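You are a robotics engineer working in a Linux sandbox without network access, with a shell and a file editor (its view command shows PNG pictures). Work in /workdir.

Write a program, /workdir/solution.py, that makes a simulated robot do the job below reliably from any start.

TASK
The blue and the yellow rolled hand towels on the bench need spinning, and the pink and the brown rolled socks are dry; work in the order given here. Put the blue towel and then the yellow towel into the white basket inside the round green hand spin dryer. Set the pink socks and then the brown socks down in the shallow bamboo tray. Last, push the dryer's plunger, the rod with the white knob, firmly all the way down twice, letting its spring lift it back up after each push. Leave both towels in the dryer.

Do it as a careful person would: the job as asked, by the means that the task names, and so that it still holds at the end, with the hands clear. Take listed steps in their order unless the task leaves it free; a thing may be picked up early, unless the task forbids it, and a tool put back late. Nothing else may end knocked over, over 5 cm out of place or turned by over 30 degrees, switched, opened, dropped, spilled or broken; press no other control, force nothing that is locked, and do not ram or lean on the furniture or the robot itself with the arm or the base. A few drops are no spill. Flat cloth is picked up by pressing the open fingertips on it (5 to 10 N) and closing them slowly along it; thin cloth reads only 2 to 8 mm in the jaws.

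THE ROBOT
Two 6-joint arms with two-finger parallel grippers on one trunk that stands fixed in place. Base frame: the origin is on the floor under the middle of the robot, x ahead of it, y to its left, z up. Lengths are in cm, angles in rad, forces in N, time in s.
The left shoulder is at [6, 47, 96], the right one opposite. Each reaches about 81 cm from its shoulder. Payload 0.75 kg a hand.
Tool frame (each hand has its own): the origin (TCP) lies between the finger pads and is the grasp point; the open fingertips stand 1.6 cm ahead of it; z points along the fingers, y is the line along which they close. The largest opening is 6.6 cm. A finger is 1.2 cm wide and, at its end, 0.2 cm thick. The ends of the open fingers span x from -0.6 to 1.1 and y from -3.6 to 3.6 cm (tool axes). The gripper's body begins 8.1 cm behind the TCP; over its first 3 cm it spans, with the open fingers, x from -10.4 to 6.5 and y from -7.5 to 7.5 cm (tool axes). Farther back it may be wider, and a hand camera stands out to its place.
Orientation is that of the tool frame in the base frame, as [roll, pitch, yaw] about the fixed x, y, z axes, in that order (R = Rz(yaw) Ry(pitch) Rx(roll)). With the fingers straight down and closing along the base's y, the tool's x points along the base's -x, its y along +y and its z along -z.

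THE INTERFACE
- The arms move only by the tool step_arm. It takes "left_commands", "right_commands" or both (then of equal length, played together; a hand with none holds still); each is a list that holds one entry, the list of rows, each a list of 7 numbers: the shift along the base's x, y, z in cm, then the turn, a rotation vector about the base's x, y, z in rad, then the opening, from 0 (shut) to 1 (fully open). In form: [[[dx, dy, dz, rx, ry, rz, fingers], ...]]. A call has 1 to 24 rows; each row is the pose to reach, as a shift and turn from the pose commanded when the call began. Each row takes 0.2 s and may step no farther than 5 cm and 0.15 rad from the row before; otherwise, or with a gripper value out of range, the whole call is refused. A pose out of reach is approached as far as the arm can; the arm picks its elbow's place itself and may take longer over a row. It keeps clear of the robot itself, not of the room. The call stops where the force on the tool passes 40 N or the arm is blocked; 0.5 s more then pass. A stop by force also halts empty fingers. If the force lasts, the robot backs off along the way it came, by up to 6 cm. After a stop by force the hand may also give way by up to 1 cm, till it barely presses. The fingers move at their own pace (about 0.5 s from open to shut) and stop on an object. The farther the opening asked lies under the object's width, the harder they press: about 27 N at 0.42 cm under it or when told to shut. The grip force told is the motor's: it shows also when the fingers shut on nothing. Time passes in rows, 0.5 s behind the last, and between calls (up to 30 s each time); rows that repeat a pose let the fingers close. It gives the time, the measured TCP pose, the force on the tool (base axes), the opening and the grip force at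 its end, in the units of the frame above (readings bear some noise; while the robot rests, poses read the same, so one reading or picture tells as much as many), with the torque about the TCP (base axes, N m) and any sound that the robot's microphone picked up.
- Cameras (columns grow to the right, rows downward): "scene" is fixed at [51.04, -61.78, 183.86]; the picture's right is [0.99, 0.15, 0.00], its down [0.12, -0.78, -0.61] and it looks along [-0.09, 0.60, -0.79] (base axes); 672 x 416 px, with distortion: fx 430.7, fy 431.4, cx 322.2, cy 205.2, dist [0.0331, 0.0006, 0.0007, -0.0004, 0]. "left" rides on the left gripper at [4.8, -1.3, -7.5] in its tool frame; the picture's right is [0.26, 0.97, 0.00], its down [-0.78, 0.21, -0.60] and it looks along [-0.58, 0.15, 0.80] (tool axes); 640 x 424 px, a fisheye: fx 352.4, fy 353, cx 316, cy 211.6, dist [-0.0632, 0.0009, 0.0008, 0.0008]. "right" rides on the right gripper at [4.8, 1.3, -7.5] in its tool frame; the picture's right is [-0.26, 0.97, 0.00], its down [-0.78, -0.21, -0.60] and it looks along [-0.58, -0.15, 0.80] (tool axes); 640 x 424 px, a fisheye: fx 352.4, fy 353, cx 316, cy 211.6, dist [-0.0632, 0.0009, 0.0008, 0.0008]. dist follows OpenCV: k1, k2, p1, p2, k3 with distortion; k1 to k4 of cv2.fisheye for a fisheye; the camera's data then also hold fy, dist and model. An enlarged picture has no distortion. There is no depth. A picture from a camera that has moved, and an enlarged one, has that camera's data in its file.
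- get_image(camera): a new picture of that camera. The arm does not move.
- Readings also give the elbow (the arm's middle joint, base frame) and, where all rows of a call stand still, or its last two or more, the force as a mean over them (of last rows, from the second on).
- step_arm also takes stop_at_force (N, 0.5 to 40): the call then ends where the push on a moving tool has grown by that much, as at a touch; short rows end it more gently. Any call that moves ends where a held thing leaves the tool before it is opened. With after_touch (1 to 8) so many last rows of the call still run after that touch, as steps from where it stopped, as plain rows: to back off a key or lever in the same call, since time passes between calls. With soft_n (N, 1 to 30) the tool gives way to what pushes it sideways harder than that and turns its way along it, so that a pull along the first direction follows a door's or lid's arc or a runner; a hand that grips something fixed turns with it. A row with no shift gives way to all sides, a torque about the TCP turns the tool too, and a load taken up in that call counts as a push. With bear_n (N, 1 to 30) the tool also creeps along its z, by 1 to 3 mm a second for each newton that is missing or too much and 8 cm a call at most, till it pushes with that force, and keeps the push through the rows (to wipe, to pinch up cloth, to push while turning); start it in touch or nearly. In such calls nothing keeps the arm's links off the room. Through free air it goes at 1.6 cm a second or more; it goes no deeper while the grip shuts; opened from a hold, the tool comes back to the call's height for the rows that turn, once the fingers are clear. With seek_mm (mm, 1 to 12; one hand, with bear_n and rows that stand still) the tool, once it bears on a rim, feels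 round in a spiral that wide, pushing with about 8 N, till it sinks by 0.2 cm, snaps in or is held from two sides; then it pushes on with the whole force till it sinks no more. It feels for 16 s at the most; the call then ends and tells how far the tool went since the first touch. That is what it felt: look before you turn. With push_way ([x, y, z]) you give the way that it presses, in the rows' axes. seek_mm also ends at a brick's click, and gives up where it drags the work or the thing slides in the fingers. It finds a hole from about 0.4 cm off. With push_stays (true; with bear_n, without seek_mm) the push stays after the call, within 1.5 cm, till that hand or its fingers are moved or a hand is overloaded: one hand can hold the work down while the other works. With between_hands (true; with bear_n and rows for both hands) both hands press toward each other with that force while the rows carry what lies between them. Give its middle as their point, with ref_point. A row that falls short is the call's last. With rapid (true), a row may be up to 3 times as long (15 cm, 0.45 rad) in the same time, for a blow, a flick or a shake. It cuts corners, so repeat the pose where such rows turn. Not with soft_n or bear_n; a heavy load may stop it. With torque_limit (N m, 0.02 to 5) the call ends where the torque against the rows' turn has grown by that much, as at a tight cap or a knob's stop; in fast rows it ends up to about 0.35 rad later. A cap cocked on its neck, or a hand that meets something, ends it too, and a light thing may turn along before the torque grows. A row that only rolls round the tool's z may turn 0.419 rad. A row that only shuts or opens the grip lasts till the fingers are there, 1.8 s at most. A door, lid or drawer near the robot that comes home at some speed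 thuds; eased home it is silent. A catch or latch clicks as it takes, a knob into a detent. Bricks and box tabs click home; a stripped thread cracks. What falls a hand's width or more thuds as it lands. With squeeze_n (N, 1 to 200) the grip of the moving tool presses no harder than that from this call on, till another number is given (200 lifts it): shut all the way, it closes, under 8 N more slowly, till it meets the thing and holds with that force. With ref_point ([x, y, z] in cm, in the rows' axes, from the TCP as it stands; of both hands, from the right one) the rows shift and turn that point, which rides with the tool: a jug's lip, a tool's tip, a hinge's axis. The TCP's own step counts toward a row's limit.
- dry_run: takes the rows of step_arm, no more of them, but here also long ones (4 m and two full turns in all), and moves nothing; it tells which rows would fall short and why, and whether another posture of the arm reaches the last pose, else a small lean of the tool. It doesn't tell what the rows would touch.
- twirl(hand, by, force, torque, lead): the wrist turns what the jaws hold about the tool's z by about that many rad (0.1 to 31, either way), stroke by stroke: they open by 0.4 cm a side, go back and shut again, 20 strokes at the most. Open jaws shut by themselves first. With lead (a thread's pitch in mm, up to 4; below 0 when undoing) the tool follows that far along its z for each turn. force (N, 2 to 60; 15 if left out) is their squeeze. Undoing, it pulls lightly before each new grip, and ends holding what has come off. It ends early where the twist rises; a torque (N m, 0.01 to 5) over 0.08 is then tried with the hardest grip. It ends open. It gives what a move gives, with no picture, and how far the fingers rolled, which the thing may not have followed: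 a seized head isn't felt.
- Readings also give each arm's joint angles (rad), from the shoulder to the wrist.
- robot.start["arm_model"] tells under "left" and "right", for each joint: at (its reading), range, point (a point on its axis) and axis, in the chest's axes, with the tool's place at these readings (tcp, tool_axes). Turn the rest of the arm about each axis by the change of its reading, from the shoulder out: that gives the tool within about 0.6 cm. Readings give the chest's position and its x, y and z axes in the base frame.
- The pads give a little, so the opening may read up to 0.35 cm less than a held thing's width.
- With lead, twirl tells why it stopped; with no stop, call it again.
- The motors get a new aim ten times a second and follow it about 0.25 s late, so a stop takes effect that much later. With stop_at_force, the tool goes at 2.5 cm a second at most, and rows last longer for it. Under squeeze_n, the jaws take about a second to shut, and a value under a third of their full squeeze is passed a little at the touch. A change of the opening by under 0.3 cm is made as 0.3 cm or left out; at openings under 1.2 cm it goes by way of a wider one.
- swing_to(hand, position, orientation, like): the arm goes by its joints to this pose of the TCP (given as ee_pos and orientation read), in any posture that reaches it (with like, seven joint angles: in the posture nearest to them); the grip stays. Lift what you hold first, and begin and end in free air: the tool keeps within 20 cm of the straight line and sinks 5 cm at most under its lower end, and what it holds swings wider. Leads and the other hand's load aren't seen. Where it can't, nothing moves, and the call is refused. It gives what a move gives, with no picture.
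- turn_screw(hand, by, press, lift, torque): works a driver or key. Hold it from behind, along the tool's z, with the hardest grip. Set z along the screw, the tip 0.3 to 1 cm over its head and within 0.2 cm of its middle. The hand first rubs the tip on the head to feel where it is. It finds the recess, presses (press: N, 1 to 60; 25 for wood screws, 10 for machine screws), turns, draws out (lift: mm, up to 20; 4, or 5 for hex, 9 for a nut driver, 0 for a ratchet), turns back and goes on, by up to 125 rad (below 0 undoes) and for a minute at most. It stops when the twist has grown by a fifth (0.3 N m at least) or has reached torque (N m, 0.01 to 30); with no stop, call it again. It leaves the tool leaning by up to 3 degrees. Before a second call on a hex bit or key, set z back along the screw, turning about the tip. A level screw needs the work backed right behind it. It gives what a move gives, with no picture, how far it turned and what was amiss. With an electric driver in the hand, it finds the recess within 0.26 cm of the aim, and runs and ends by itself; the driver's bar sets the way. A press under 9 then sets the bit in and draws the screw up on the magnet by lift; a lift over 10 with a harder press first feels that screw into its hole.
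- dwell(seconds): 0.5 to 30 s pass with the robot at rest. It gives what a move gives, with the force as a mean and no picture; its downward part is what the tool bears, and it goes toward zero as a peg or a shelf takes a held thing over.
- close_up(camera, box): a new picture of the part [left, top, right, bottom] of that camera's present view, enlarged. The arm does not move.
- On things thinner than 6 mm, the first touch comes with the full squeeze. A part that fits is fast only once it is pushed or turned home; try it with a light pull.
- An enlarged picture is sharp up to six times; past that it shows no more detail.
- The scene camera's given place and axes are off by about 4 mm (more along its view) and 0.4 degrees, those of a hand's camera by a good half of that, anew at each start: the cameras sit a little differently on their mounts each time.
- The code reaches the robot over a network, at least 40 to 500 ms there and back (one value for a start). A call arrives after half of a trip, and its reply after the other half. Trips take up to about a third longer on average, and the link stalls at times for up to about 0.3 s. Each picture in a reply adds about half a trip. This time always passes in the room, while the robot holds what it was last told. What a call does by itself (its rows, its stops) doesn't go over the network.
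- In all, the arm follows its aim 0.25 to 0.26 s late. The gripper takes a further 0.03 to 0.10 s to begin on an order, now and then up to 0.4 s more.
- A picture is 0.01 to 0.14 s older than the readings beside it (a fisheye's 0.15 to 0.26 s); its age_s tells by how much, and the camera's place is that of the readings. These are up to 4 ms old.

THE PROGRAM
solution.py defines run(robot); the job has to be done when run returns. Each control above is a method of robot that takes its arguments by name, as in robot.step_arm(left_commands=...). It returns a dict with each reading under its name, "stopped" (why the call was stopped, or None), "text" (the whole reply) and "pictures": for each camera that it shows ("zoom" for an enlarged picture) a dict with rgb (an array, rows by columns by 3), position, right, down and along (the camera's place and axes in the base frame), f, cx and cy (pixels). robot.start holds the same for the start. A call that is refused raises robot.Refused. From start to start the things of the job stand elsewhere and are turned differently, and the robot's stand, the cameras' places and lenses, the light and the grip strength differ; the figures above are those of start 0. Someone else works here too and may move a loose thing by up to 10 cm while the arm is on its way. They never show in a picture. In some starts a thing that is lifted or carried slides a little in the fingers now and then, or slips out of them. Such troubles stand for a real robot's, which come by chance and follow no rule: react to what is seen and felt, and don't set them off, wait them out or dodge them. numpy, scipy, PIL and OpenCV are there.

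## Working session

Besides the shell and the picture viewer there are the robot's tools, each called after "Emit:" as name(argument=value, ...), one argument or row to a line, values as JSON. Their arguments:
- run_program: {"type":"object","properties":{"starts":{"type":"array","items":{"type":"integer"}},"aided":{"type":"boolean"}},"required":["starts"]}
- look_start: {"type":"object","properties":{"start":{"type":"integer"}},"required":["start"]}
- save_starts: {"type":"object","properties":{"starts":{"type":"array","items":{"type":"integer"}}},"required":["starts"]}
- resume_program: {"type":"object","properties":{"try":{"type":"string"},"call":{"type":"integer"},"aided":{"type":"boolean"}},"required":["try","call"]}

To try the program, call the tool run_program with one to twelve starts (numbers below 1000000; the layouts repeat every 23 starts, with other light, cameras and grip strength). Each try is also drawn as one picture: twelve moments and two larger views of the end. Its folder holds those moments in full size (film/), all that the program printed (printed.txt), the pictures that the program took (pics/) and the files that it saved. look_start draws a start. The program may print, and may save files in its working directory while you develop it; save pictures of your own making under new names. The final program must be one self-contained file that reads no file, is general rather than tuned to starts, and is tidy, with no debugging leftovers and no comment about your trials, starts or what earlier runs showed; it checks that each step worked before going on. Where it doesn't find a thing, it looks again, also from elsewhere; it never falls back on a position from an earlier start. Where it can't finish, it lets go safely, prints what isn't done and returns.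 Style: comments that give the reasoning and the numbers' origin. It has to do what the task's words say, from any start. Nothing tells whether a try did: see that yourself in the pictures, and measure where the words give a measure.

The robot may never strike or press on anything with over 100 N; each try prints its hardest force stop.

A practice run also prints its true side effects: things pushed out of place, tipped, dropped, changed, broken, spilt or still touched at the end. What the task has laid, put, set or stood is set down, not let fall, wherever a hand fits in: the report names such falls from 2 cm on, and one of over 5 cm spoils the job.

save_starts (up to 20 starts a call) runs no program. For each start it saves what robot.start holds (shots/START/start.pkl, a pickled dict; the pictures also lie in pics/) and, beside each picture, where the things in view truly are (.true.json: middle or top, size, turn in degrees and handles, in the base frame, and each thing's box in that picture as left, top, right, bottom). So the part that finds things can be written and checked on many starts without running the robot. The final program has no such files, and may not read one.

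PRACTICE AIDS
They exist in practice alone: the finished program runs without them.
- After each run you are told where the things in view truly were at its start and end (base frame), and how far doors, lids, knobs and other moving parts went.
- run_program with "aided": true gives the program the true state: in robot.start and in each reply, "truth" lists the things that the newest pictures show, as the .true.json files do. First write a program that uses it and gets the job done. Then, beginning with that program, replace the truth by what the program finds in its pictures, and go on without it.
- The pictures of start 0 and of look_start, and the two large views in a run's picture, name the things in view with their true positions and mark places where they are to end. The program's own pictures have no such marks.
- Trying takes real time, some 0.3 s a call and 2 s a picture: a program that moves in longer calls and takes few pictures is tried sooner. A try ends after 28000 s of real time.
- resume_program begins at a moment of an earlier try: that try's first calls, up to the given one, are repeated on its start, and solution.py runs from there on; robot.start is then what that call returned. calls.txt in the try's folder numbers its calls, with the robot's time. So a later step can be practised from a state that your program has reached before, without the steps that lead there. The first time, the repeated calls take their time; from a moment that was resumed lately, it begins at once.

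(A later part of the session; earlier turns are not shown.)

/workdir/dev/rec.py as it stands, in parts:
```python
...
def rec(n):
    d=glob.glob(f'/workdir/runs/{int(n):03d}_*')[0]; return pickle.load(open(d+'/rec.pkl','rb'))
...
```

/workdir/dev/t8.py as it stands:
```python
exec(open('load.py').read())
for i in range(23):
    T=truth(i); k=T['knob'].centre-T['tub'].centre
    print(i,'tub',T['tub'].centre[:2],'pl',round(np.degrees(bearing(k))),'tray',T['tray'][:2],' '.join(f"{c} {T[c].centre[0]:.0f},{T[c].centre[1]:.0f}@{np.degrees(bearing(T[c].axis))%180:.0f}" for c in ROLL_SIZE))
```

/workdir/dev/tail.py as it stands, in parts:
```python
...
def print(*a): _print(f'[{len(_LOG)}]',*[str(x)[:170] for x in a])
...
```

```bash
cd /workdir/dev; cat src/60_job.py
```

```text
# ---------------------------------------------------------------- what is known about the bench

TOWELS, SOCKS = ("blue", "yellow"), ("pink", "brown")
# How far a hand may truly be from where it is thought to be: x, y, z, and turns about them.
# At first this includes the scene camera's error, since all places are kept in that camera's terms.
FIRST_DOUBT = np.array([1.5, 1.5, 0.5, 0.06, 0.06, 0.06])
NEW_POSTURE_DOUBT = np.array([0.7, 0.7, 0.4, 0.04, 0.04, 0.04])
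SAME_POSTURE_DOUBT = np.array([0.3, 0.3, 0.2, 0.015, 0.015, 0.015])
BEARINGS = np.radians(np.arange(360.0))
CLEAR_SHARE = 0.6       # with less of a roll in view, its place along its axis is unsure
CLEAR_TRAY = 0.65       # the tray's edges score 0.75 and more, the bench's grain under 0.5


def apart(first, second):
    return np.linalg.norm((first - second)[:2])


class Bench:
    """Where the things are, kept up to date from the pictures."""

    def __init__(self, link, arms):
        self.link, self.arms = link, arms
        self.overview = self.tub = self.tray = None
        self.plunger_votes = np.zeros(len(BEARINGS))
        self.rolls, self.unsure = {}, set(ROLL_SIZE)
        self.checked_arms = set()

    @property
    def plunger_bearing(self):
        return BEARINGS[self.plunger_votes.argmax()]

    @property
    def knob_top(self):
        return np.append(self.tub.centre[:2], KNOB_TOP) + PLUNGER_OFFSET * heading(self.plunger_bearing)

    @property
    def tray_middle(self):
        return np.append(self.tray[:2], TRAY_FLOOR)

    @property
    def basket_middle(self):
        return np.append(self.tub.centre[:2], BASKET_FLOOR)

    def loose_colours(self):
        return [colour for colour in ROLL_SIZE if all(arm.colour != colour for arm in self.arms)]

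    def obstacles(self, arm=None, without=None, knob=True):
        """What stands in the way; with an arm given, the other arm too unless it is at home."""
        others = [other for other in self.arms if arm not in (None, other) and not other.at_home]
        spheres = (others[0].body().centres(others[0].joints), others[0].body().radii) if others else None
        # A finger may brush a roll that lies in the basket or the tray, so such a roll counts as thinner.
        rolls = [Cylinder(roll.centre, roll.axis, roll.radius - 0.7 * self.in_place(colour), roll.half)
                 for colour, roll in self.rolls.items() if colour in self.loose_colours() and colour != without]
        return Obstacles(self.tub.centre, self.plunger_bearing, self.tray, rolls, spheres, knob)

    def in_place(self, colour):
        if colour in self.unsure or colour not in self.loose_colours():
            return False
        roll = self.rolls[colour]
        if colour in TOWELS:
            return apart(roll.centre, self.tub.centre) < BASKET_FLOOR_RADIUS
        ends = roll.centre + np.outer([1, -1], roll.half * roll.axis) - self.tray_middle
        return bool((np.abs(ends @ about(2, self.tray[2]))[:, :2] < TRAY_HALF - 0.3).all())

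    def site(self, colour):
        """Where this roll belongs."""
        pair, middle, reach = (TOWELS, self.basket_middle, 5.5) if colour in TOWELS else (SOCKS, self.tray_middle, 6.5)
        return SimpleNamespace(middle=middle, reach=reach, empty=not any(map(self.in_place, pair)),
                               entry=TUB_TOP + 5 if colour in TOWELS else TRAY_TOP + 10)

    def scene_picture(self, middle=None, span=0):
        """A new picture from the fixed camera; enlarged to a square of the bench, if one is given."""
        if middle is None:
            self.overview = Picture(self.link.call("get_image", camera="scene")["pictures"]["scene"])
            return self.overview
        corners = self.overview.project(middle + span * np.array([[1, 1, 0], [1, -1, 0], [-1, 1, 0], [-1, -1, 0]]))
        box = np.concatenate([corners.min(0), corners.max(0)]).clip(0, np.tile(self.overview.size, 2))
        return Picture(self.link.call("close_up", camera="scene", box=box.round().tolist())["pictures"]["zoom"])

    def hand_picture(self, arm):
        picture = Picture(self.link.call("get_image", camera=arm.side)["pictures"][arm.side])
        position, axes, _, _ = forward(arm.side, arm.joints)
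        picture.hide_fingers(position, axes, arm.width)
        picture.shift(position, arm.shift, Rotation.from_matrix(arm.twist).as_rotvec())
        return picture

    def note_tub(self, picture):
        tub, share = find_tub(picture)
        if tub is not None and (self.tub is None or (share > 0.4 and apart(tub.centre, self.tub.centre) > 2)):
            self.unsure.update(colour for colour in TOWELS if self.in_place(colour))
            self.tub, self.plunger_votes = tub, 0.3 * self.plunger_votes
            self.note_plunger(picture)

    def note_plunger(self, picture):
        self.plunger_votes += np.maximum(plunger_agreement(picture, self.tub, BEARINGS), 0) ** 2

    def note_tray(self, picture, middle, span):
        tray, strength = find_tray(picture, middle, span, 0.25 if span < 30 else 0.35)
        if strength > CLEAR_TRAY:
            if self.tray is not None and apart(tray, self.tray) > 2.5:
                self.unsure.update(colour for colour in SOCKS if self.in_place(colour))
            self.tray = tray
        return strength > CLEAR_TRAY

    def sight_rolls(self, picture):
        """The rolls in a picture, without poor sightings that contradict what is known."""
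        sightings = {}
        for colour in self.loose_colours():
            known = self.rolls.get(colour)
            seen = find_roll(picture, colour, self.tub, known)
            if seen and (colour in self.unsure or seen.share > CLEAR_SHARE or apart(seen.roll.centre, known.centre) < 3):
                sightings[colour] = seen
        return sightings

    def note_rolls(self, picture, sightings, placed):
        for colour in self.loose_colours():
            if colour in placed:
                self.rolls[colour] = placed[colour]
                if sightings[colour].share > CLEAR_SHARE:
                    self.unsure.discard(colour)
            elif colour not in sightings and colour not in self.unsure:
                body = self.rolls[colour]
                if picture.sample(picture.masks["wood"], roll_spheres(body.centre, body.axis, 3, body.half)).all():
                    self.unsure.add(colour)

    def glance(self):
        """Check with the scene camera whether someone has moved anything."""
        picture = self.scene_picture((self.basket_middle + self.tray_middle) / 2, 42)
        self.note_tub(picture)
        sightings = self.sight_rolls(picture)
        # A hand's camera measures better, so only what is new is taken from this one.
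        self.note_rolls(picture, sightings, {
            colour: seen.roll for colour, seen in sightings.items()
            if colour in self.unsure or apart(seen.roll.centre, self.rolls[colour].centre) > 3})
        return picture

    def look(self, arm, doubt=NEW_POSTURE_DOUBT):
        """Take a hand's picture, correct the hand's pose and the rolls' places by it, and tell which were seen."""
        if arm not in self.checked_arms:
            doubt = FIRST_DOUBT
        elif doubt is NEW_POSTURE_DOUBT:
            arm.shift = arm.shift * [1, 1, 0.5]         # the height's error is mostly the posture's own
        picture, pivot = self.hand_picture(arm), arm.pose[0]
        sightings = self.sight_rolls(picture)
        marks = {colour: roll for colour, roll in self.rolls.items() if colour not in self.unsure}
        offset, twist, placed = register(picture, pivot, self.tub, marks, sightings, doubt)
        arm.shift, arm.twist = arm.shift + offset, turn(twist) @ arm.twist
        self.checked_arms.add(arm)
        picture.shift(pivot, offset, twist)
        self.note_rolls(picture, sightings, placed)
        return picture, set(sightings)


# ---------------------------------------------------------------- the job

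ATTEMPTS = 7


class Job:
    def __init__(self, robot):
        self.link = Link(robot)
        self.arms = [Arm(self.link, side) for side in SIDES]
        self.bench = Bench(self.link, self.arms)
        self.views = []             # what was looked at lately, and along which ray
        self.pushes = 0

    def other(self, arm):
        return self.arms[1 - self.arms.index(arm)]

    def holder(self):
        return next((arm for arm in self.arms if arm.colour), None)

    def go_home(self, arm):
        if not arm.at_home:
            arm.travel(arm.home, self.bench.obstacles(arm))

    def travel(self, arm, pose):
        """Bring a hand to a pose, with the other arm out of the way."""
        self.go_home(self.other(arm))
        if not arm.colour:
            arm.opening = OPENING
        arm.travel_to(pose, self.bench.obstacles(arm))

    def inspect(self, target, arm=None):
        """Look at a place from above, with the given arm or the better placed one, from a new direction."""
        tried = [ray for place, ray in self.views if apart(place, target) < 8]
        arm, view = min(((arm, plan_view(arm, target, self.bench.tub, self.bench.obstacles(), tried))
                         for arm in ([arm] if arm else self.arms)), key=lambda option: option[1].cost)
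        self.views.append((target, view.ray))
        self.travel(arm, view.pose)
        return self.bench.look(arm)[0]

    def survey(self):
        """Find the dryer and the tray; if the scene camera doesn't show them, the hands look round."""
        bench, everywhere = self.bench, np.array([50.0, 15.0, BENCH_Z])

        def pictures():
            yield bench.scene_picture()
            yield bench.scene_picture(everywhere, 50)
            # At their home height the hands pass over all that stands on the bench.
            for swing in (0.0, 0.5, 0.9, 0.0):
                for arm in self.arms:
                    inward = np.array([-swing * np.sign(SHOULDER[arm.side][1]), 0, 0, 0, 0, 0])
                    arm.follow(np.linspace(arm.joints, arm.home + inward, 20), 3.5)
                    yield bench.hand_picture(arm)
                yield bench.scene_picture(everywhere, 50)

        for picture in pictures():
            bench.note_tub(picture)
            if bench.tray is None:
                bench.note_tray(picture, everywhere, 45)
            if bench.tub is not None and bench.tray is not None:
                bench.note_plunger(bench.glance())
                return
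        raise Setback("the dryer or the tray is nowhere to be seen")

    def locate(self, colour):
        """Make sure of a roll's place: by the scene camera, else from above its last place and all over the bench."""
        bench = self.bench
        bench.glance()
        between = (bench.basket_middle + bench.tray_middle) / 2 * [1, 1, 0] + UP * BENCH_Z
        places = [None, None, between, bench.basket_middle, None, bench.tray_middle - [15, 0, 0],
                  between + [15, 0, 0], None, between - [15, 0, 0]]
        for place in places:
            if colour not in bench.unsure:
                return
            if place is not None or colour in bench.rolls:
                self.inspect(bench.rolls[colour].centre if place is None else place)
        if colour in bench.unsure:
            raise Setback(f"the {colour} roll is nowhere to be seen")

    def check_in(self, arm):
        """Before an arm first goes near anything, its camera finds out where the hand truly is."""
        if arm not in self.bench.checked_arms:
            tub, tray = self.bench.basket_middle, self.bench.tray_middle
            target = tub + UP * 10 if arm.side == "right" else (tub + 2 * tray) / 3 - [8, 0, 0]
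            self.bench.note_plunger(self.inspect(target, arm))

    def can_lay(self, arm, colour, hold):
        """What it would cost this arm to lay the roll down where it belongs."""
        return plan_release(arm, colour, hold, self.bench.site(colour), self.bench.obstacles(without=colour)).cost

    def choose_grasp(self, colour):
        """The arm and grasp that bring the roll to its place best, by way of the other hand if need be."""
        roll, obstacles = self.bench.rolls[colour], self.bench.obstacles(without=colour)
        ways = bearing(roll.axis) + np.array([0, np.pi])
        laying = {arm: self.can_lay(arm, colour, Hold(0.0, 0.2, 0.0)) for arm in self.arms}
        options = []
        for arm in self.arms:
            if np.linalg.norm(roll.centre - SHOULDER[arm.side]) > 85:
                continue
            for way in ways:
                if laying[arm] < HOPELESS:
                    grasp = plan_grasp(arm, roll, obstacles, way)
                    if grasp.cost < HOPELESS:
                        options.append((grasp.cost + self.can_lay(arm, colour, grasp.hold), arm, grasp))
                if colour in TOWELS and laying[self.other(arm)] < HOPELESS:
                    grasp = plan_grasp(arm, roll, obstacles, way, by_the_end=True)
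                    if grasp.cost < HOPELESS:
                        options.append((grasp.cost + HANDOVER_COST + laying[self.other(arm)], arm, grasp))
        if not options:
            raise Setback(f"no hand can bring the {colour} roll to its place")
        return min(options, key=lambda option: option[0])[1:]

    def pick(self, colour):
        bench = self.bench
        arm, grasp = self.choose_grasp(colour)
        if arm not in bench.checked_arms:
            self.check_in(arm)
            return self.pick(colour)
        self.travel(arm, grasp.hover)
        # Two looks on the way down: the second is taken with the fingertips 1 cm over the roll.
        for doubt in (NEW_POSTURE_DOUBT, SAME_POSTURE_DOUBT):
            before = bench.rolls[colour]
            if colour not in bench.look(arm, doubt)[1]:
                bench.unsure.add(colour)
                raise Setback(f"the {colour} roll is no longer there")
            roll = bench.rolls[colour]
            grasp = plan_grasp(arm, roll, bench.obstacles(without=colour), grasp.way, grasp.by_the_end, grasp.values)
            if apart(roll.centre, before.centre) > 3 or abs(roll.axis @ before.axis) < 0.9 or grasp.cost > HOPELESS:
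                raise Setback(f"the {colour} roll lies otherwise than planned")
            poised = drawn_back(*grasp.pose, (roll.radius + FINGERTIP + 0.8) / max(-grasp.pose[1][2, 2], 0.7))
            if apart(arm.pose[0], poised[0]) > 0.6 or doubt is NEW_POSTURE_DOUBT:
                arm.move_to(poised)
        if not arm.settle_at(grasp.pose, 0.5) and np.linalg.norm(arm.pose[0] - grasp.pose[0]) > 1.2:
            raise Setback(f"the fingers don't get round the {colour} roll")
        self.grip(arm, colour, grasp.hold)
        arm.move_to(grasp.hover, 2.0)
        self.check_hold(arm)

    def grip(self, arm, colour, hold):
        arm.set_fingers(0.0)
        if arm.width < 0.3 * ROLL_SIZE[colour][0]:
            arm.set_fingers(OPENING)
            raise Setback(f"the fingers missed the {colour} roll")
        arm.colour, arm.hold = colour, hold

    def check_hold(self, arm):
        """Squeezed, a roll keeps a third of its width at least; empty fingers shut all the way."""
        if arm.colour and arm.width < 0.2 * ROLL_SIZE[arm.colour][0]:
            colour, arm.colour = arm.colour, None
            self.bench.rolls[colour] = lying_roll(colour, arm.pose[0], bearing(arm.pose[1][:, 0]))
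            self.bench.unsure.add(colour)
            raise Setback(f"the {colour} roll has slipped out")

    def hand_over(self, giver):
        bench, taker, colour = self.bench, self.other(giver), giver.colour
        self.go_home(taker)
        plan = plan_handover(giver, taker, colour, giver.hold, bench.obstacles())
        if plan.cost > HOPELESS:
            raise Setback("the hands can't meet")
        self.travel(giver, plan.given)
        self.check_hold(giver)
        taker.opening = OPENING
        taker.travel_to(drawn_back(*plan.taken, 7), bench.obstacles(taker))
        planned_axis = plan.taken[1] @ plan.hold.load(colour).axis
        (pinch, axes), load = giver.pose, giver.hold.load(colour)
        roll = load.moved(pinch + axes @ load.centre, axes @ load.axis * np.sign(giver.hold.offset))
        for distance in (4.5, 0):
            roll = fit_held_roll(bench.hand_picture(taker), colour, roll, roll.centre + abs(giver.hold.offset) * roll.axis)
            self.check_hold(giver)
            if roll is None:
                raise Setback(f"the {taker.side} hand doesn't see the {colour} roll")
            pose = (roll.centre + plan.hold.offset * roll.axis, turn(np.cross(planned_axis, roll.axis)) @ plan.taken[1])
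            taker.settle_at(drawn_back(*pose, distance), 0.6)
        self.grip(taker, colour, plan.hold)
        giver.set_fingers(OPENING)
        giver.colour = None
        giver.move_to(drawn_back(*plan.given, 7))
        self.check_hold(taker)
        self.go_home(giver)

    def lay_down(self, arm, release):
        """Lower the held roll onto its floor, open there, and rise clear of it."""
        colour = arm.colour
        arm.travel_to(release.above, self.bench.obstacles(arm), 2.0)
        self.check_hold(arm)
        if not arm.settle_at(release.pose, 0.6) and arm.pose[0][2] > release.pose[0][2] + 1.5:
            raise Setback(f"something is in the {colour} roll's way")
        arm.set_fingers(release_width(colour))
        arm.colour, self.bench.rolls[colour] = None, release.roll
        self.bench.unsure.add(colour)
        arm.move_to(release.above)

    def put_away(self, arm):
        bench, colour = self.bench, arm.colour
        site = bench.site(colour)
        release = plan_release(arm, colour, arm.hold, site, bench.obstacles())
        if release.cost > HOPELESS:
            raise Setback(f"the {arm.side} hand can't lay the {colour} roll down")
        entry = plan_entry(arm, release, site.entry, bench.obstacles())
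        self.travel(arm, entry)
        picture = bench.glance()
        if colour in SOCKS:
            bench.note_tray(picture, site.middle, 24)
        bench.look(arm)
        if apart(bench.site(colour).middle, site.middle) > 3:
            raise Setback(f"the {colour} roll's place has been moved")
        release = plan_release(arm, colour, arm.hold, bench.site(colour), bench.obstacles(), release.values)
        if release.cost > HOPELESS:
            raise Setback(f"the {colour} roll's place is no longer free")
        self.lay_down(arm, release)
        if colour in TOWELS:
            arm.travel_to(entry, bench.obstacles(arm), 2.5)
            arm.set_fingers(OPENING)
            bench.look(arm)
        else:
            bench.note_tray(self.inspect(site.middle, arm), site.middle, 24)

    def deliver(self, colour):
        """One go at bringing a roll from wherever it is to its place."""
        bench = self.bench
        if not self.holder():
            self.locate(colour)
            if bench.in_place(colour):
                return
            if colour in SOCKS:
                bench.note_tray(bench.scene_picture(bench.tray_middle, 26), bench.tray_middle, 24)
            self.pick(colour)
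        arm = self.holder()
        if colour in TOWELS and abs(arm.hold.offset) > 3:
            taker = self.other(arm)
            if self.can_lay(arm, colour, arm.hold) > HANDOVER_COST + self.can_lay(taker, colour, Hold(0.0, 0.2, 0.0)):
                self.hand_over(arm)
        self.put_away(self.holder())
        if colour in bench.unsure:
            self.locate(colour)
        if not bench.in_place(colour):
            raise Setback(f"the {colour} roll isn't in its place")

    def find_knob(self, arm):
        """The knob's top as the hand's camera sees it; it has to be all the way up."""
        picture, _ = self.bench.look(arm)
        line = np.arange(-4, 4.1, 0.25)
        places = self.bench.knob_top + np.stack(np.meshgrid(line, line, [0.0, -2.5, -5.0]), -1).reshape(-1, 3)
        scores = knob_agreement(picture, places)
        top = peak(places, scores)
        if scores.max() < 0.4 or top[2] < KNOB_TOP - 1.5:
            raise Setback("the plunger's knob isn't seen at its rest")
        return np.append(top[:2], KNOB_TOP)

    def push_down(self, arm, top, axes):
        """One stroke: down until the plunger's stop halts the hand."""
        def tips_at(depth):
            return drawn_back(top - UP * depth, axes, FINGERTIP)

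        def depth():
            return tips_at(0)[0][2] - arm.pose[0][2]

        arm.set_fingers(1.5)
        arm.settle_at(tips_at(-1.5), 0.5)
        try:
            arm.move_to(tips_at(PLUNGER_TRAVEL + 0.5), 2.5)
            # Each further 0.8 cm of command is about 8 N more, and is followed unless the stop is reached.
            while depth() < PLUNGER_TRAVEL + 2:
                before = depth()
                arm.move_to(tips_at(before + 0.8))
                if depth() - before < 0.25 and depth() > PLUNGER_TRAVEL - 1.2:
                    return
        except Setback:
            # The stop by force lets the hand give way by up to 1 cm.
            if depth() > PLUNGER_TRAVEL - 1.5:
                return
        raise Setback("the plunger wasn't pushed to its stop")

    def pump(self):
        bench = self.bench
        bench.glance()
        arm, plan = min(((arm, plan_push(arm, bench.knob_top, bench.obstacles(knob=False))) for arm in self.arms),
                        key=lambda option: option[1].cost)
        if plan.cost > HOPELESS:
            raise Setback("no hand reaches the plunger")
        self.check_in(arm)
        self.travel(arm, drawn_back(bench.knob_top + UP * 5, plan.axes, FINGERTIP))
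        top = self.find_knob(arm)
        while self.pushes < 2:
            self.push_down(arm, top, plan.axes)
            self.pushes += 1
            arm.settle_at(drawn_back(top + UP * 5, plan.axes, FINGERTIP), 1.5)
            arm.set_fingers(OPENING)
            top = self.find_knob(arm)

    def recover(self):
        """After a setback: learn whether a held roll is still there, and draw the hands back from what they are near."""
        holder = self.holder()
        for arm in sorted(self.arms, key=lambda arm: arm is holder):
            try:
                arm.set_fingers(0.0 if arm.colour else max(arm.opening, 5.2))
                self.check_hold(arm)
            except Setback as setback:
                print(setback)
            body = arm.body()
            if self.bench.tub is not None and self.bench.tray is not None and not arm.at_home:
                obstacles = self.bench.obstacles(arm)
                ways_out = [arm.pose, drawn_back(*arm.pose, 5), (arm.pose[0] + UP * 5, arm.pose[1])]
                arm.move_to(min(ways_out, key=lambda pose: body.cost_at(*pose, obstacles, HOVERING_ROOM)))

    def persist(self, step, *arguments):
        """Try a step again until it works; tell whether it did."""
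        self.views = []
        for attempt in range(ATTEMPTS):
            try:
                if attempt:
                    self.recover()
                step(*arguments)
                return True
            except Setback as setback:
                print(f"{step.__name__} {' '.join(arguments)}: {setback}")
        return False

    def withdraw(self):
        """Lay down on the bench whatever is still held, and bring both hands home."""
        bench, arm = self.bench, self.holder()
        if arm:
            self.go_home(self.other(arm))
            middle = np.append((bench.basket_middle + 2 * bench.tray_middle)[:2] / 3, BENCH_Z)
            free = SimpleNamespace(middle=middle, reach=12, empty=False)
            self.lay_down(arm, plan_release(arm, arm.colour, arm.hold, free, bench.obstacles()))
        for arm in self.arms:
            self.go_home(arm)

    def work(self):
        """Do the steps in their order, and give the first one that failed."""
        if not self.persist(self.survey):
            return "anything: the dryer or the tray wasn't found"
        # The second round costs nothing unless a roll has been moved since it was put away.
        for colour in 2 * (*TOWELS, *SOCKS):
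            if not self.bench.in_place(colour) and not self.persist(self.deliver, colour):
                return f"putting the {colour} roll away, and all that follows it"
        if not self.persist(self.pump):
            return f"the plunger's two pushes ({self.pushes} made)"
        return None


def run(robot):
    job = Job(robot)
    undone = job.work()
    if job.bench.tub is not None and job.bench.tray is not None:
        job.persist(job.withdraw)
    print(f"Not done: {undone}." if undone else "Done.")
```

```bash
cd /workdir/dev; cat tail.py build.sh rec.py r.py v.py t10.py; ls ../runs
```

```text
# ---- DEV RECORDER
import pickle as _pk, time as _tm, traceback as _tb
_LOG=[]; _J=[None]
_call=Link.call
def _rec(self,control,**a):
    r=_call(self,control,**a); j=_J[0]
    e=dict(control=control,args=a if control!='step_arm' else {k:(len(v[0]) if 'commands' in k else v) for k,v in a.items()},n=len(_LOG)+1,
           stack=[f.name for f in _tb.extract_stack()[:-1] if f.name not in('send','follow','persist','work','run','<module>','_run','call')][-5:],
           readings={k:v for k,v in self.readings.items() if k not in('pictures','text','truth','arm_model')},truth=r.get('truth'),stopped=r['stopped'])
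    if 'pictures' in r and r['pictures']:
        k,p=next(iter(r['pictures'].items())); p=dict(p); p['png']=cv2.imencode('.png',p.pop('rgb'))[1]; e['pic']=p
    if j: e['state']=dict(arms=[dict(shift=x.shift,twist=x.twist,aim=x.aim,colour=x.colour,hold=x.hold and tuple(x.hold),pose=x.pose) for x in j.arms],
        rolls={c:(x.centre,x.axis) for c,x in j.bench.rolls.items()},unsure=set(j.bench.unsure),tub=j.bench.tub and j.bench.tub.centre,tray=j.bench.tray,plunger=j.bench.plunger_bearing)
    _LOG.append(e); return r
Link.call=_rec
_init=Job.__init__
def _i(self,robot): _init(self,robot); _J[0]=self
Job.__init__=_i
_NOTES=[]
def _note(name,f):
    def g(*a,**k):
        r=f(*a,**k); _NOTES.append((len(_LOG),name,{k:v for k,v in vars(r).items() if k not in('roll','hold')}|({'hold':tuple(r.hold)} if hasattr(r,'hold') else {}))); return r
    return g
plan_grasp,plan_release,plan_handover,plan_push,plan_view=[_note(f.__name__,f) for f in (plan_grasp,plan_release,plan_handover,plan_push,plan_view)]
_print=print
def print(*a): _print(f'[{len(_LOG)}]',*[str(x)[:170] for x in a])
_run=run
def run(robot):
    try: _run(robot)
    finally: _pk.dump((robot.start.get('truth'),_LOG,_NOTES),open('rec.pkl','wb'))
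#!/bin/bash
cd /workdir/dev; cat src/*.py > ../solution.py; [ "$1" = dev ] && cat tail.py >> ../solution.py; python3 -c "import ast;ast.parse(open('../solution.py').read())"; wc -l ../solution.py
from load import *
import sys
def rec(n):
    d=glob.glob(f'/workdir/runs/{int(n):03d}_*')[0]; return pickle.load(open(d+'/rec.pkl','rb'))
def pic(e):
    p=dict(e['pic']); p['rgb']=cv2.imdecode(p['png'],1); return p
def look_of(L,n,after=True):
    e=L[n-1]; s=L[min(n,len(L)-1) if after else n-1]['state']; p=Picture(pic(e)); cam=e['args']['camera']
    if cam in SIDES:
        A=s['arms'][SIDES.index(cam)]; r=e['readings']; pos=np.array(r[cam+'_ee_pos']); p.hide_fingers(pos,Rotation.from_euler('xyz',r[cam+'_orientation']).as_matrix(),r[cam+'_width']); p.shift(pos,A['shift'],Rotation.from_matrix(A['twist']).as_rotvec())
    return p,s
from rec import *
T0,L,N=rec(sys.argv[1]); a,b=(int(sys.argv[2]),int(sys.argv[3])) if len(sys.argv)>2 else (0,9999)
f=lambda v,d=1:' '.join(f'{x:.{d}f}' for x in v)
for k,e in enumerate(L):
    if not a<=e['n']<=b: continue
    r=e['readings']; s=e.get('state'); o=f"{e['n']} {r['t']:.0f}s {'/'.join(e['stack'][-3:])}"
    nx=L[min(k+1,len(L)-1)]['state']
    if e['control']=='step_arm':
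        sd='left' if 'left_commands' in e['args'] else 'right'; i=SIDES.index(sd)
        o+=f" {sd[0]}x{e['args'][sd+'_commands']} at {f(s['arms'][i]['pose'][0])} w{r[sd+'_width']:.1f} F {f(r[sd+'_wrist_force'],0)}"+(' STOP' if e['stopped'] else '')
    elif e['args'].get('camera') in SIDES:
        i=SIDES.index(e['args']['camera']); A=nx['arms'][i]
        o+=f" {e['args']['camera'][0]} shift {f(A['shift'])} twist {f(np.degrees(Rotation.from_matrix(A['twist']).as_rotvec()))}"
    if e['control']!='step_arm':
        for c,(p,ax) in nx['rolls'].items():
            if c not in s['rolls'] or np.linalg.norm(p-s['rolls'][c][0])>.05 : o+=f" {c[:2]}({f(p[:2])})"
        if nx['unsure']!=s['unsure']: o+=' unsure='+','.join(c[:2] for c in nx['unsure'])
        if nx['tray'] is not None and (s['tray'] is None or (nx['tray']!=s['tray']).any()): o+=f" tray({f(nx['tray'],2)})"
        if nx['tub'] is not None and (s['tub'] is None or (nx['tub']!=s['tub']).any()): o+=f" tub({f(nx['tub'][:2])})"
    print(o)
    for n,name,v in N:
        if n==e['n'] and len(sys.argv)>4: print('     ',name,f"c{v['cost']:.1f}",f(v['values'],2) if 'values' in v else '', 'pos '+f(v['pose'][0]) if 'pose' in v else '')
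# v.py RUN cols width calls...  : pictures with the state after the look drawn in (green) and the truth (red dot)
from rec import *
T0,L,N=rec(sys.argv[1]); ims=[]
def draw(im,p,c,col):
    a=unit(np.cross(c.axis,[.1,.2,.9])); b=np.cross(c.axis,a); t=np.linspace(0,2*np.pi,40)[:,None]
    for s,r in ((1,c.radius),(-1,c.foot)):
        cv2.polylines(im,[p.project(c.centre+s*c.half*c.axis+r*(np.cos(t)*a+np.sin(t)*b)).round().astype(np.int32)],True,col,1)
for n in sys.argv[4:]:
    m=n.endswith('m'); n=int(n.rstrip('m'))
    e=L[n-1]; s=L[min(n,len(L)-1)]['state']; p=Picture(pic(e)); cam=e['args']['camera']
    if cam in SIDES:
        A=s['arms'][SIDES.index(cam)]; r=e['readings']; pos=np.array(r[cam+'_ee_pos']); p.hide_fingers(pos,Rotation.from_euler('xyz',r[cam+'_orientation']).as_matrix(),r[cam+'_width']); p.shift(pos,A['shift'],Rotation.from_matrix(A['twist']).as_rotvec())
    im=maskimg(p) if m else (255*(p.rgb[...,::-1]/255.)**.8).astype(np.uint8).copy()
    held=[a['colour'] for a in s['arms']]
    for c,(x,ax) in s['rolls'].items():
        if c not in held: draw(im,p,Cylinder(x,ax,*ROLL_SIZE[c]),(0,0,255))
    for a in s['arms']:
        if a['colour']: l=Hold(*a['hold']).load(a['colour']); draw(im,p,l.moved(a['pose'][0]+a['pose'][1]@l.centre,a['pose'][1]@l.axis),(255,0,255))
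    if s['tub'] is not None: draw(im,p,standing_tub(s['tub']),(0,0,255)); draw(im,p,raised_knob(s['tub'][:2]+16.5*heading(s['plunger'])[:2]),(0,0,255))
    if s['tray'] is not None:
        k=np.array([[1,1],[1,-1],[-1,-1],[-1,1],[1,1]])*TRAY_HALF@about(2,s['tray'][2])[:2,:2].T+s['tray'][:2]; k=np.concatenate([np.linspace(a,b,10) for a,b in zip(k,k[1:])])
        cv2.polylines(im,[p.project(np.c_[k,np.full(len(k),TRAY_TOP)]).round().astype(np.int32)],False,(0,0,255),1)
    cv2.putText(im,f"{n} {cam} {e['stack'][-3]}",(5,18),0,.6,(0,255,255),2); ims.append(im)
cv2.imwrite('a.png',mont(ims,int(sys.argv[2]),int(sys.argv[3])))
# offline planning of the whole job on true places
from load import *
import sys,time
class R:
    class Refused(Exception): pass
def setq(job,arm,q):
    m=-1 if arm.side=='left' else 1
    job.link.readings[f'{arm.side}_joint angles']=np.insert(q*[m,1,1,m,1,m],2,0)
def mg(arm,body,pose,ob,skipload=True):
    q,b=body.joints_for(*pose); g=ob.gaps(body.centres(q),body.radii); k=body.part>0
    return f'(b{b:.1f} r{min(g[0].min(),9):.1f} l{min(g[1].min(),9):.1f} f{min(g[2][k].min(),9):.1f} e{q[2]:.1f})'
def go(job,arm,pose,q=None):
    q=arm.joints_at(pose) if q is None else q; ob=job.bench.obstacles(arm); t=time.time(); path,ov=plan_route(arm.body(),arm.joints,q,ob); b=arm.body()
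    g=ob.gaps(b.centres(path),b.radii); setq(job,arm,q); L=np.linalg.norm(np.diff(forward(arm.side,path)[0],axis=0),axis=1).sum()
    return f'>[{g[0].min():.1f},{g[1].min():.1f} OV{ov:.1f} L{L:.0f}]' if ov>0 or g[0].min()<1.2 or L>80 else '>'
for i in map(int,sys.argv[1:]):
    r=R(); r.start=dict(start(i)); job=Job(r); B=job.bench; T=truth(i)
    B.tub=T['tub']; B.tray=np.array([*T['tray'][:2],np.pi/2]); B.plunger_votes[int(round(np.degrees(bearing(T['knob'].centre-T['tub'].centre))))%360]=1
    B.rolls={c:T[c] for c in ROLL_SIZE}; B.unsure=set()
    for c in ROLL_SIZE:
        t0=time.time(); o=f'{i} {c[:2]} '
        try:
            arm,g=job.choose_grasp(c); d=np.degrees(g.values)
            o+=f'{time.time()-t0:.0f}s {arm.side[0]} c{g.cost:.0f} k{d[0]:.0f} l{d[1]:.0f} p{d[4]:.0f} o{g.values[2]:.1f} u{g.values[3]:.1f}'+mg(arm,Body(arm,6.6),g.pose,B.obstacles(without=c))
            oth=job.other(arm)
            if not oth.at_home: o+=go(job,oth,None,oth.home)
            o+=go(job,arm,g.hover); arm.colour,arm.hold=c,g.hold; job.link.readings[arm.side+'_width']=1.5
            if g.by_the_end:
                t=time.time(); h=plan_handover(arm,oth,c,g.hold,B.obstacles()); o+=f' |HO {time.time()-t:.0f}s c{h.cost:.0f} at{(h.given[0]-B.basket_middle*[1,1,0]).round()} zg{h.given[1][:,2].round(1)} zt{h.taken[1][:,2].round(1)} p{np.degrees(h.hold.pitch):.0f}'
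                o+=go(job,arm,h.given)+go(job,oth,drawn_back(*h.taken,7)); setq(job,oth,oth.joints_at(h.taken)); setq(job,arm,arm.joints_at(drawn_back(*h.given,7)))
                oth.colour,oth.hold,arm.colour=c,h.hold,None; job.link.readings[arm.side+'_width']=6.6; job.link.readings[oth.side+'_width']=1.5
                o+=go(job,arm,None,arm.home); arm=oth
            s=B.site(c); p=plan_release(arm,c,arm.hold,s,B.obstacles()); d=np.degrees(p.values)
            o+=f' |put c{p.cost:.0f} al{p.values[1]:.1f} ac{p.values[2]:.1f} l{d[3]:.0f} p{d[4]:.0f}'+mg(arm,Body(arm,release_width(c)),p.pose,B.obstacles())
            e=plan_entry(arm,p,s.entry,B.obstacles()); o+=go(job,arm,e)+go(job,arm,p.above)
            B.rolls[c]=p.roll; arm.colour=None; job.link.readings[arm.side+'_width']=release_width(c); o+=go(job,arm,e)+('' if B.in_place(c) else ' NOTIN')
        except Setback as e:
            o+=f' SETBACK {e}'
            for a in job.arms: a.colour=None
            B.rolls.pop(c)
            B.unsure.add(c)
        print(o.replace('  ',' '),flush=True)
    ps=[plan_push(a,B.knob_top,B.obstacles(knob=False)) for a in job.arms]; print(i,'push',[f'{p.cost:.0f} {p.axes[2,2]:.2f}' for p in ps])
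003_start19
004_start4
005_start19
006_start20
007_start4
```

```bash
cd /workdir/dev; python r.py 7 22 70
```

```text
22 50s deliver/put_away/set_fingers rx1 at 41.5 -17.5 109.8 w6.6 F -4 -4 -2
23 50s put_away/look/hand_picture r shift 0.1 -0.5 -0.2 twist -2.2 1.6 -0.5 bl(41.5 -17.5) ye(59.3 6.4) unsure=
24 50s locate/glance/scene_picture
25 58s travel/go_home/travel rx10 at 30.2 -47.5 115.6 w6.6 F 12 1 9
26 61s travel/travel_to/travel lx10 at 32.2 17.6 109.5 w6.6 F -14 10 -8
27 61s inspect/look/hand_picture l shift 0.4 0.3 -0.9 twist 1.2 -0.6 0.9 ye(58.9 5.8) pi(32.2 17.1)
28 66s travel/travel_to/travel lx8 at 53.3 9.1 95.4 w6.6 F -18 16 -4
29 66s pick/look/hand_picture l shift 0.2 -0.2 -0.4 twist -0.9 -1.6 1.4 ye(59.5 6.4)
30 68s pick/pick/move_to lx4 at 54.8 9.1 91.7 w6.6 F 3 -2 7
31 68s pick/look/hand_picture l shift 0.2 -0.3 -0.4 twist -1.2 -2.0 1.3 ye(59.3 6.5)
32 70s pick/settle_at/move_to lx4 at 55.9 8.3 87.4 w6.6 F -21 15 0
33 73s pick/grip/set_fingers lx1 at 56.0 8.2 87.4 w1.4 F -12 10 -0
34 75s pick/pick/move_to lx6 at 53.1 10.0 94.6 w1.3 F 22 -16 2
35 80s travel/travel_to/travel lx11 at 37.8 18.4 96.0 w1.3 F 13 -4 -5
36 86s hand_over/travel_to/travel rx19 at 36.6 11.0 100.3 w6.6 F -3 -4 4
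37 86s deliver/hand_over/hand_picture r shift 0.1 -0.5 -0.2 twist -2.2 1.6 -0.5
38 90s hand_over/settle_at/move_to rx9 at 40.0 9.4 101.1 w6.6 F -17 -17 -2
39 90s deliver/hand_over/hand_picture r shift 0.1 -0.5 -0.2 twist -2.2 1.6 -0.5
40 92s hand_over/settle_at/move_to rx6 at 37.6 12.5 98.9 w6.6 F -6 -3 -1 STOP
41 93s _run_code/recover/set_fingers rx1 at 37.7 12.4 98.9 w6.6 F -7 -7 -1
42 95s _run_code/recover/move_to rx5 at 37.9 12.7 103.0 w6.6 F 2 5 -6
43 96s _run_code/recover/set_fingers lx1 at 37.8 18.5 96.1 w1.3 F 0 0 1
44 97s _run_code/recover/move_to lx1 at 37.8 18.5 96.1 w1.3 F -0 0 1
45 104s hand_over/go_home/travel rx19 at 30.6 -47.6 117.9 w6.6 F 12 1 9
46 106s travel/go_home/travel rx1 at 30.1 -47.7 115.7 w6.6 F 12 -1 10
47 108s travel/travel_to/travel lx6 at 37.9 12.9 96.3 w1.3 F -15 6 2
48 115s hand_over/travel_to/travel rx18 at 35.6 6.9 104.7 w6.6 F -8 -23 -7
49 115s deliver/hand_over/hand_picture r shift 0.1 -0.5 -0.2 twist -2.2 1.6 -0.5
50 117s _run_code/recover/set_fingers rx1 at 35.5 7.0 104.7 w6.6 F -8 -25 -6
51 118s _run_code/recover/move_to rx1 at 35.5 7.0 104.8 w6.6 F -7 -23 -6
52 119s _run_code/recover/set_fingers lx1 at 37.8 12.9 96.3 w1.2 F -6 2 2
53 121s _run_code/recover/move_to lx4 at 41.3 16.3 97.3 w1.2 F -18 5 2
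54 128s hand_over/go_home/travel rx17 at 30.6 -47.5 118.0 w6.6 F 12 0 10
55 130s travel/go_home/travel rx1 at 30.0 -47.7 115.6 w6.6 F 10 -2 11
56 132s travel/travel_to/travel lx4 at 36.5 14.3 96.7 w1.2 F 16 -6 -2
57 139s hand_over/travel_to/travel rx20 at 34.6 -17.9 115.3 w6.6 F -5 -12 -5
58 143s hand_over/travel_to/travel rx19 at 33.3 6.3 98.9 w6.6 F 0 3 4
59 143s deliver/hand_over/hand_picture r shift 0.1 -0.5 -0.2 twist -2.2 1.6 -0.5
60 145s hand_over/settle_at/move_to rx5 at 32.2 6.6 93.2 w6.6 F -2 -15 5
61 145s deliver/hand_over/hand_picture r shift 0.1 -0.5 -0.2 twist -2.2 1.6 -0.5
62 148s hand_over/settle_at/move_to rx7 at 38.6 10.9 93.2 w6.6 F -8 -18 6
63 151s hand_over/grip/set_fingers rx1 at 38.8 11.0 93.0 w1.4 F -4 -12 3
64 152s deliver/hand_over/set_fingers lx1 at 36.3 14.4 96.7 w6.6 F 1 0 -5
65 154s deliver/hand_over/move_to lx5 at 40.2 18.8 100.9 w6.6 F -15 5 -2
66 157s hand_over/go_home/travel lx11 at 30.2 46.5 114.9 w6.6 F 10 -2 6
67 162s travel/travel_to/travel rx19 at 45.0 -6.8 116.2 w1.1 F 1 -1 -9
68 167s travel/travel_to/travel rx19 at 41.1 -23.8 112.0 w1.1 F -1 -2 -9
69 167s put_away/glance/scene_picture
70 167s put_away/look/hand_picture r shift 0.0 -0.7 0.2 twist -2.0 1.1 -0.6 bl(41.6 -17.3)
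```

```bash
cd /workdir/dev; python v.py 7 3 560 37 39 49 59 61 61m; python - <<'E'
from rec import *
T0,L,N=rec(7)
for n in (36,37,38,39,40,48,49,58,59,60,61,62,63):
    e=L[n-1]; print(n,e['stopped'])
    if e['truth']:
        for t in e['truth']:
            if 'yellow' in str(t.get('name','')): print('   ',{k:v for k,v in t.items() if k!='box'})
for n,name,v in N:
    if name=='plan_handover': print(n,v['cost'],v['given'][0].round(1),v['given'][1].round(2).T.tolist(),v['taken'][0].round(1),v['taken'][1].round(2).T.tolist(),v['hold'])
E
sed -n 36,45p ../runs/007_start4/calls.txt | cut -c1-600
```

```text
36 None
37 None
38 None
39 None
40 stopped in row 6 (right hand): the arm was blocked; the commanded pose is now the measured one
48 None
49 None
58 None
59 None
60 None
61 None
62 None
63 None
34 0.18242976522300472 [37.8 18.4 96.2] [[-0.84, 0.33, -0.43], [0.51, 0.24, -0.83], [-0.17, -0.92, -0.36]] [41.3 15.3 97.5] [[-0.75, 0.6, -0.28], [0.1, 0.51, 0.85], [0.66, 0.61, -0.44]] (np.float64(-0.8400364571883254), 0.0, np.float64(0.00667280387526158))
45 0.06189512239165729 [37.7 12.9 97.2] [[-0.7, 0.71, -0.13], [0.2, 0.01, -0.98], [-0.69, -0.71, -0.15]] [39.6  8.5 97.5] [[-0.41, 0.91, -0.1], [0.65, 0.37, 0.66], [0.64, 0.2, -0.74]] (np.float64(-0.8400364571883254), 0.0, np.float64(-0.04005147175076177))
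54 0.001022339000632027 [36.6 14.2 97.2] [[-0.71, 0.68, -0.17], [0.48, 0.3, -0.83], [-0.51, -0.67, -0.54]] [38.8 10.  97. ] [[-0.5, 0.87, 0.02], [0.0, -0.02, 1.0], [0.87, 0.5, 0.01]] (np.float64(-0.8400364571883254), 0.0, np.float64(-0.004423608209607738))
36 86.5 s step_arm
37 86.7 s get_image
38 89.6 s step_arm
39 89.8 s get_image
40 92.1 s step_arm
41 93.2 s step_arm
42 95.2 s step_arm
43 96.1 s step_arm
44 97.0 s step_arm
45 104.2 s step_arm
```

View /workdir/dev/a.png

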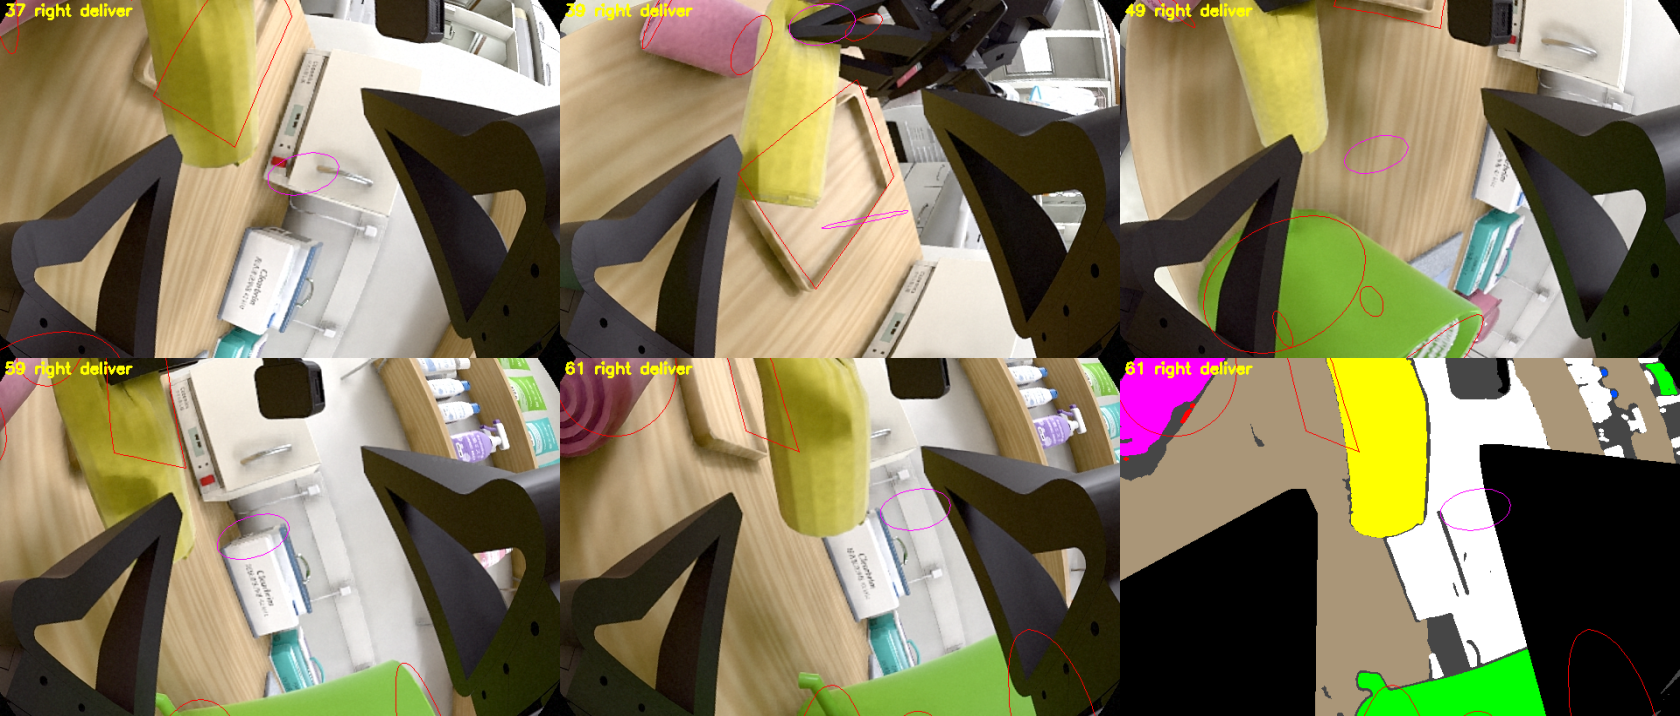

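```bash
cd /workdir/dev; cat load.py; python t8.py 2>&1 | head -40
```

```text
import glob,pickle,json,numpy as np,cv2
src=''.join(open(f).read() for f in sorted(glob.glob('/workdir/dev/src/*.py')))
exec(compile(src,'src','exec'))
np.set_printoptions(precision=2,suppress=True,linewidth=200)
COL=dict(green=(0,255,0),blue=(255,80,0),pink=(255,0,255),yellow=(0,255,255),brown=(0,0,255),white=(255,255,255),black=(0,0,0),wood=(120,150,170))
def maskimg(p):
    o=np.full(p.rgb.shape,70,np.uint8)
    for k in ['wood','white','black','green','blue','pink','yellow','brown']: o[p.masks[k]]=COL[k]
    return o
def mont(ims,cols,w=None):
    if w: ims=[cv2.resize(i,(w,int(w*.64)),interpolation=cv2.INTER_AREA) for i in ims]
    ims=list(ims)
    while len(ims)%cols: ims.append(np.zeros_like(ims[0]))
    return np.vstack([np.hstack(ims[i:i+cols]) for i in range(0,len(ims),cols)])
def start(i): return pickle.load(open(f'/workdir/shots/{i}/start.pkl','rb'))
_T=None
def truth(i):
    T=[]
    for j in (i%23,i%23+23):
        for c in ('scene','left','right'):
            try: t=json.load(open(f'/workdir/shots/{j}/pics/000_{c}.true.json'))['things']
            except: continue
            if sum(x['name'].startswith('rolled') for x in t)==4 and not T: T=t
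    tw=[t for t in T if t['name']=='rolled hand towel']; so=[t for t in T if t['name']=='rolled sock pair']
    o={k:lying_roll(k,t['centre'],np.radians(t['yaw']+90)) for k,t in zip(['blue','yellow','pink','brown'],tw+so)}
    d=[t for t in T if t['name']=='hand spin dryer'][0]; k=np.array([t for t in T if t['name']=='spinner plunger'][0]['centre'])
    o['tub']=standing_tub(np.array(d['centre'])-1.3*heading(np.radians(d['yaw']))); o['knob']=raised_knob(k)
    o['tray']=np.array([t for t in T if t['name']=='bamboo tray'][0]['top'])
    return o
0 tub [ 55.5 -15. ] pl -90 tray [67. 30.] blue 44,12@93 yellow 60,11@144 pink 53,23@15 brown 53,32@2
1 tub [ 50.5 -20. ] pl -90 tray [62. 25.] blue 41,5@111 yellow 60,10@2 pink 49,21@80 brown 43,32@115
2 tub [ 40.5 -20. ] pl -90 tray [52. 25.] blue 31,8@135 yellow 62,3@144 pink 33,24@10 brown 32,37@105
3 tub [ 47.41 -20.1 ] pl -86 tray [62. 35.] blue 42,14@138 yellow 61,10@133 pink 49,26@178 brown 43,39@98
4 tub [ 40.5 -20. ] pl -90 tray [52. 25.] blue 37,7@20 yellow 59,7@153 pink 32,17@51 brown 34,38@34
5 tub [ 45.5 -35. ] pl -90 tray [57. 10.] blue 38,-10@167 yellow 65,-17@116 pink 43,6@71 brown 35,21@0
6 tub [ 40.5 -20. ] pl -90 tray [52. 25.] blue 31,7@103 yellow 52,8@148 pink 33,22@39 brown 33,34@168
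7 tub [ 45.5 -25. ] pl -90 tray [57. 20.] blue 42,-0@45 yellow 57,4@172 pink 38,20@1 brown 38,31@49
8 tub [ 40.5 -20. ] pl -90 tray [52. 25.] blue 34,4@13 yellow 52,6@111 pink 34,14@176 brown 39,25@70
9 tub [ 40.5 -30. ] pl -90 tray [52. 15.] blue 34,-5@1 yellow 54,-4@30 pink 37,6@1 brown 38,18@28
10 tub [ 52.63 -30.5 ] pl 88 tray [67. 20.] blue 50,2@115 yellow 62,2@125 pink 53,18@88 brown 51,35@173
11 tub [45.5 -5. ] pl -90 tray [57. 40.] blue 42,17@173 yellow 70,21@74 pink 39,32@50 brown 37,43@26
12 tub [ 40.5 -20. ] pl -90 tray [52. 25.] blue 39,7@126 yellow 58,7@44 pink 38,19@2 brown 36,29@158
13 tub [ 40.5 -10. ] pl -90 tray [52. 35.] blue 44,16@149 yellow 63,16@125 pink 30,32@93 brown 33,46@113
14 tub [ 45.5 -35. ] pl -90 tray [57. 10.] blue 38,-11@35 yellow 54,-8@3 pink 38,5@28 brown 43,17@72
15 tub [ 40.5 -35. ] pl -90 tray [52. 10.] blue 43,-10@154 yellow 58,-7@167 pink 37,11@114 brown 43,26@2
16 tub [ 55.5 -15. ] pl -90 tray [67. 30.] blue 44,12@87 yellow 62,11@2 pink 52,29@156 brown 47,40@98
17 tub [ 52.71 -13.4 ] pl -85 tray [67. 40.] blue 55,17@9 yellow 72,25@17 pink 57,25@4 brown 48,42@46
18 tub [ 45.5 -15. ] pl -90 tray [57. 30.] blue 39,12@97 yellow 50,11@12 pink 44,26@97 brown 36,38@73
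19 tub [ 45.5 -15. ] pl -90 tray [57. 30.] blue 44,8@19 yellow 61,12@162 pink 42,21@50 brown 37,41@19
20 tub [ 43.42 -42.3 ] pl 91 tray [57. 10.] blue 40,-13@0 yellow 69,-15@88 pink 38,-2@160 brown 45,22@97
21 tub [32.11 -7.9 ] pl 87 tray [47. 40.] blue 27,25@171 yellow 60,17@17 pink 26,33@6 brown 33,43@18
22 tub [ 50.5 -20. ] pl -90 tray [62. 25.] blue 49,5@95 yellow 67,10@0 pink 44,20@38 brown 47,31@63
```

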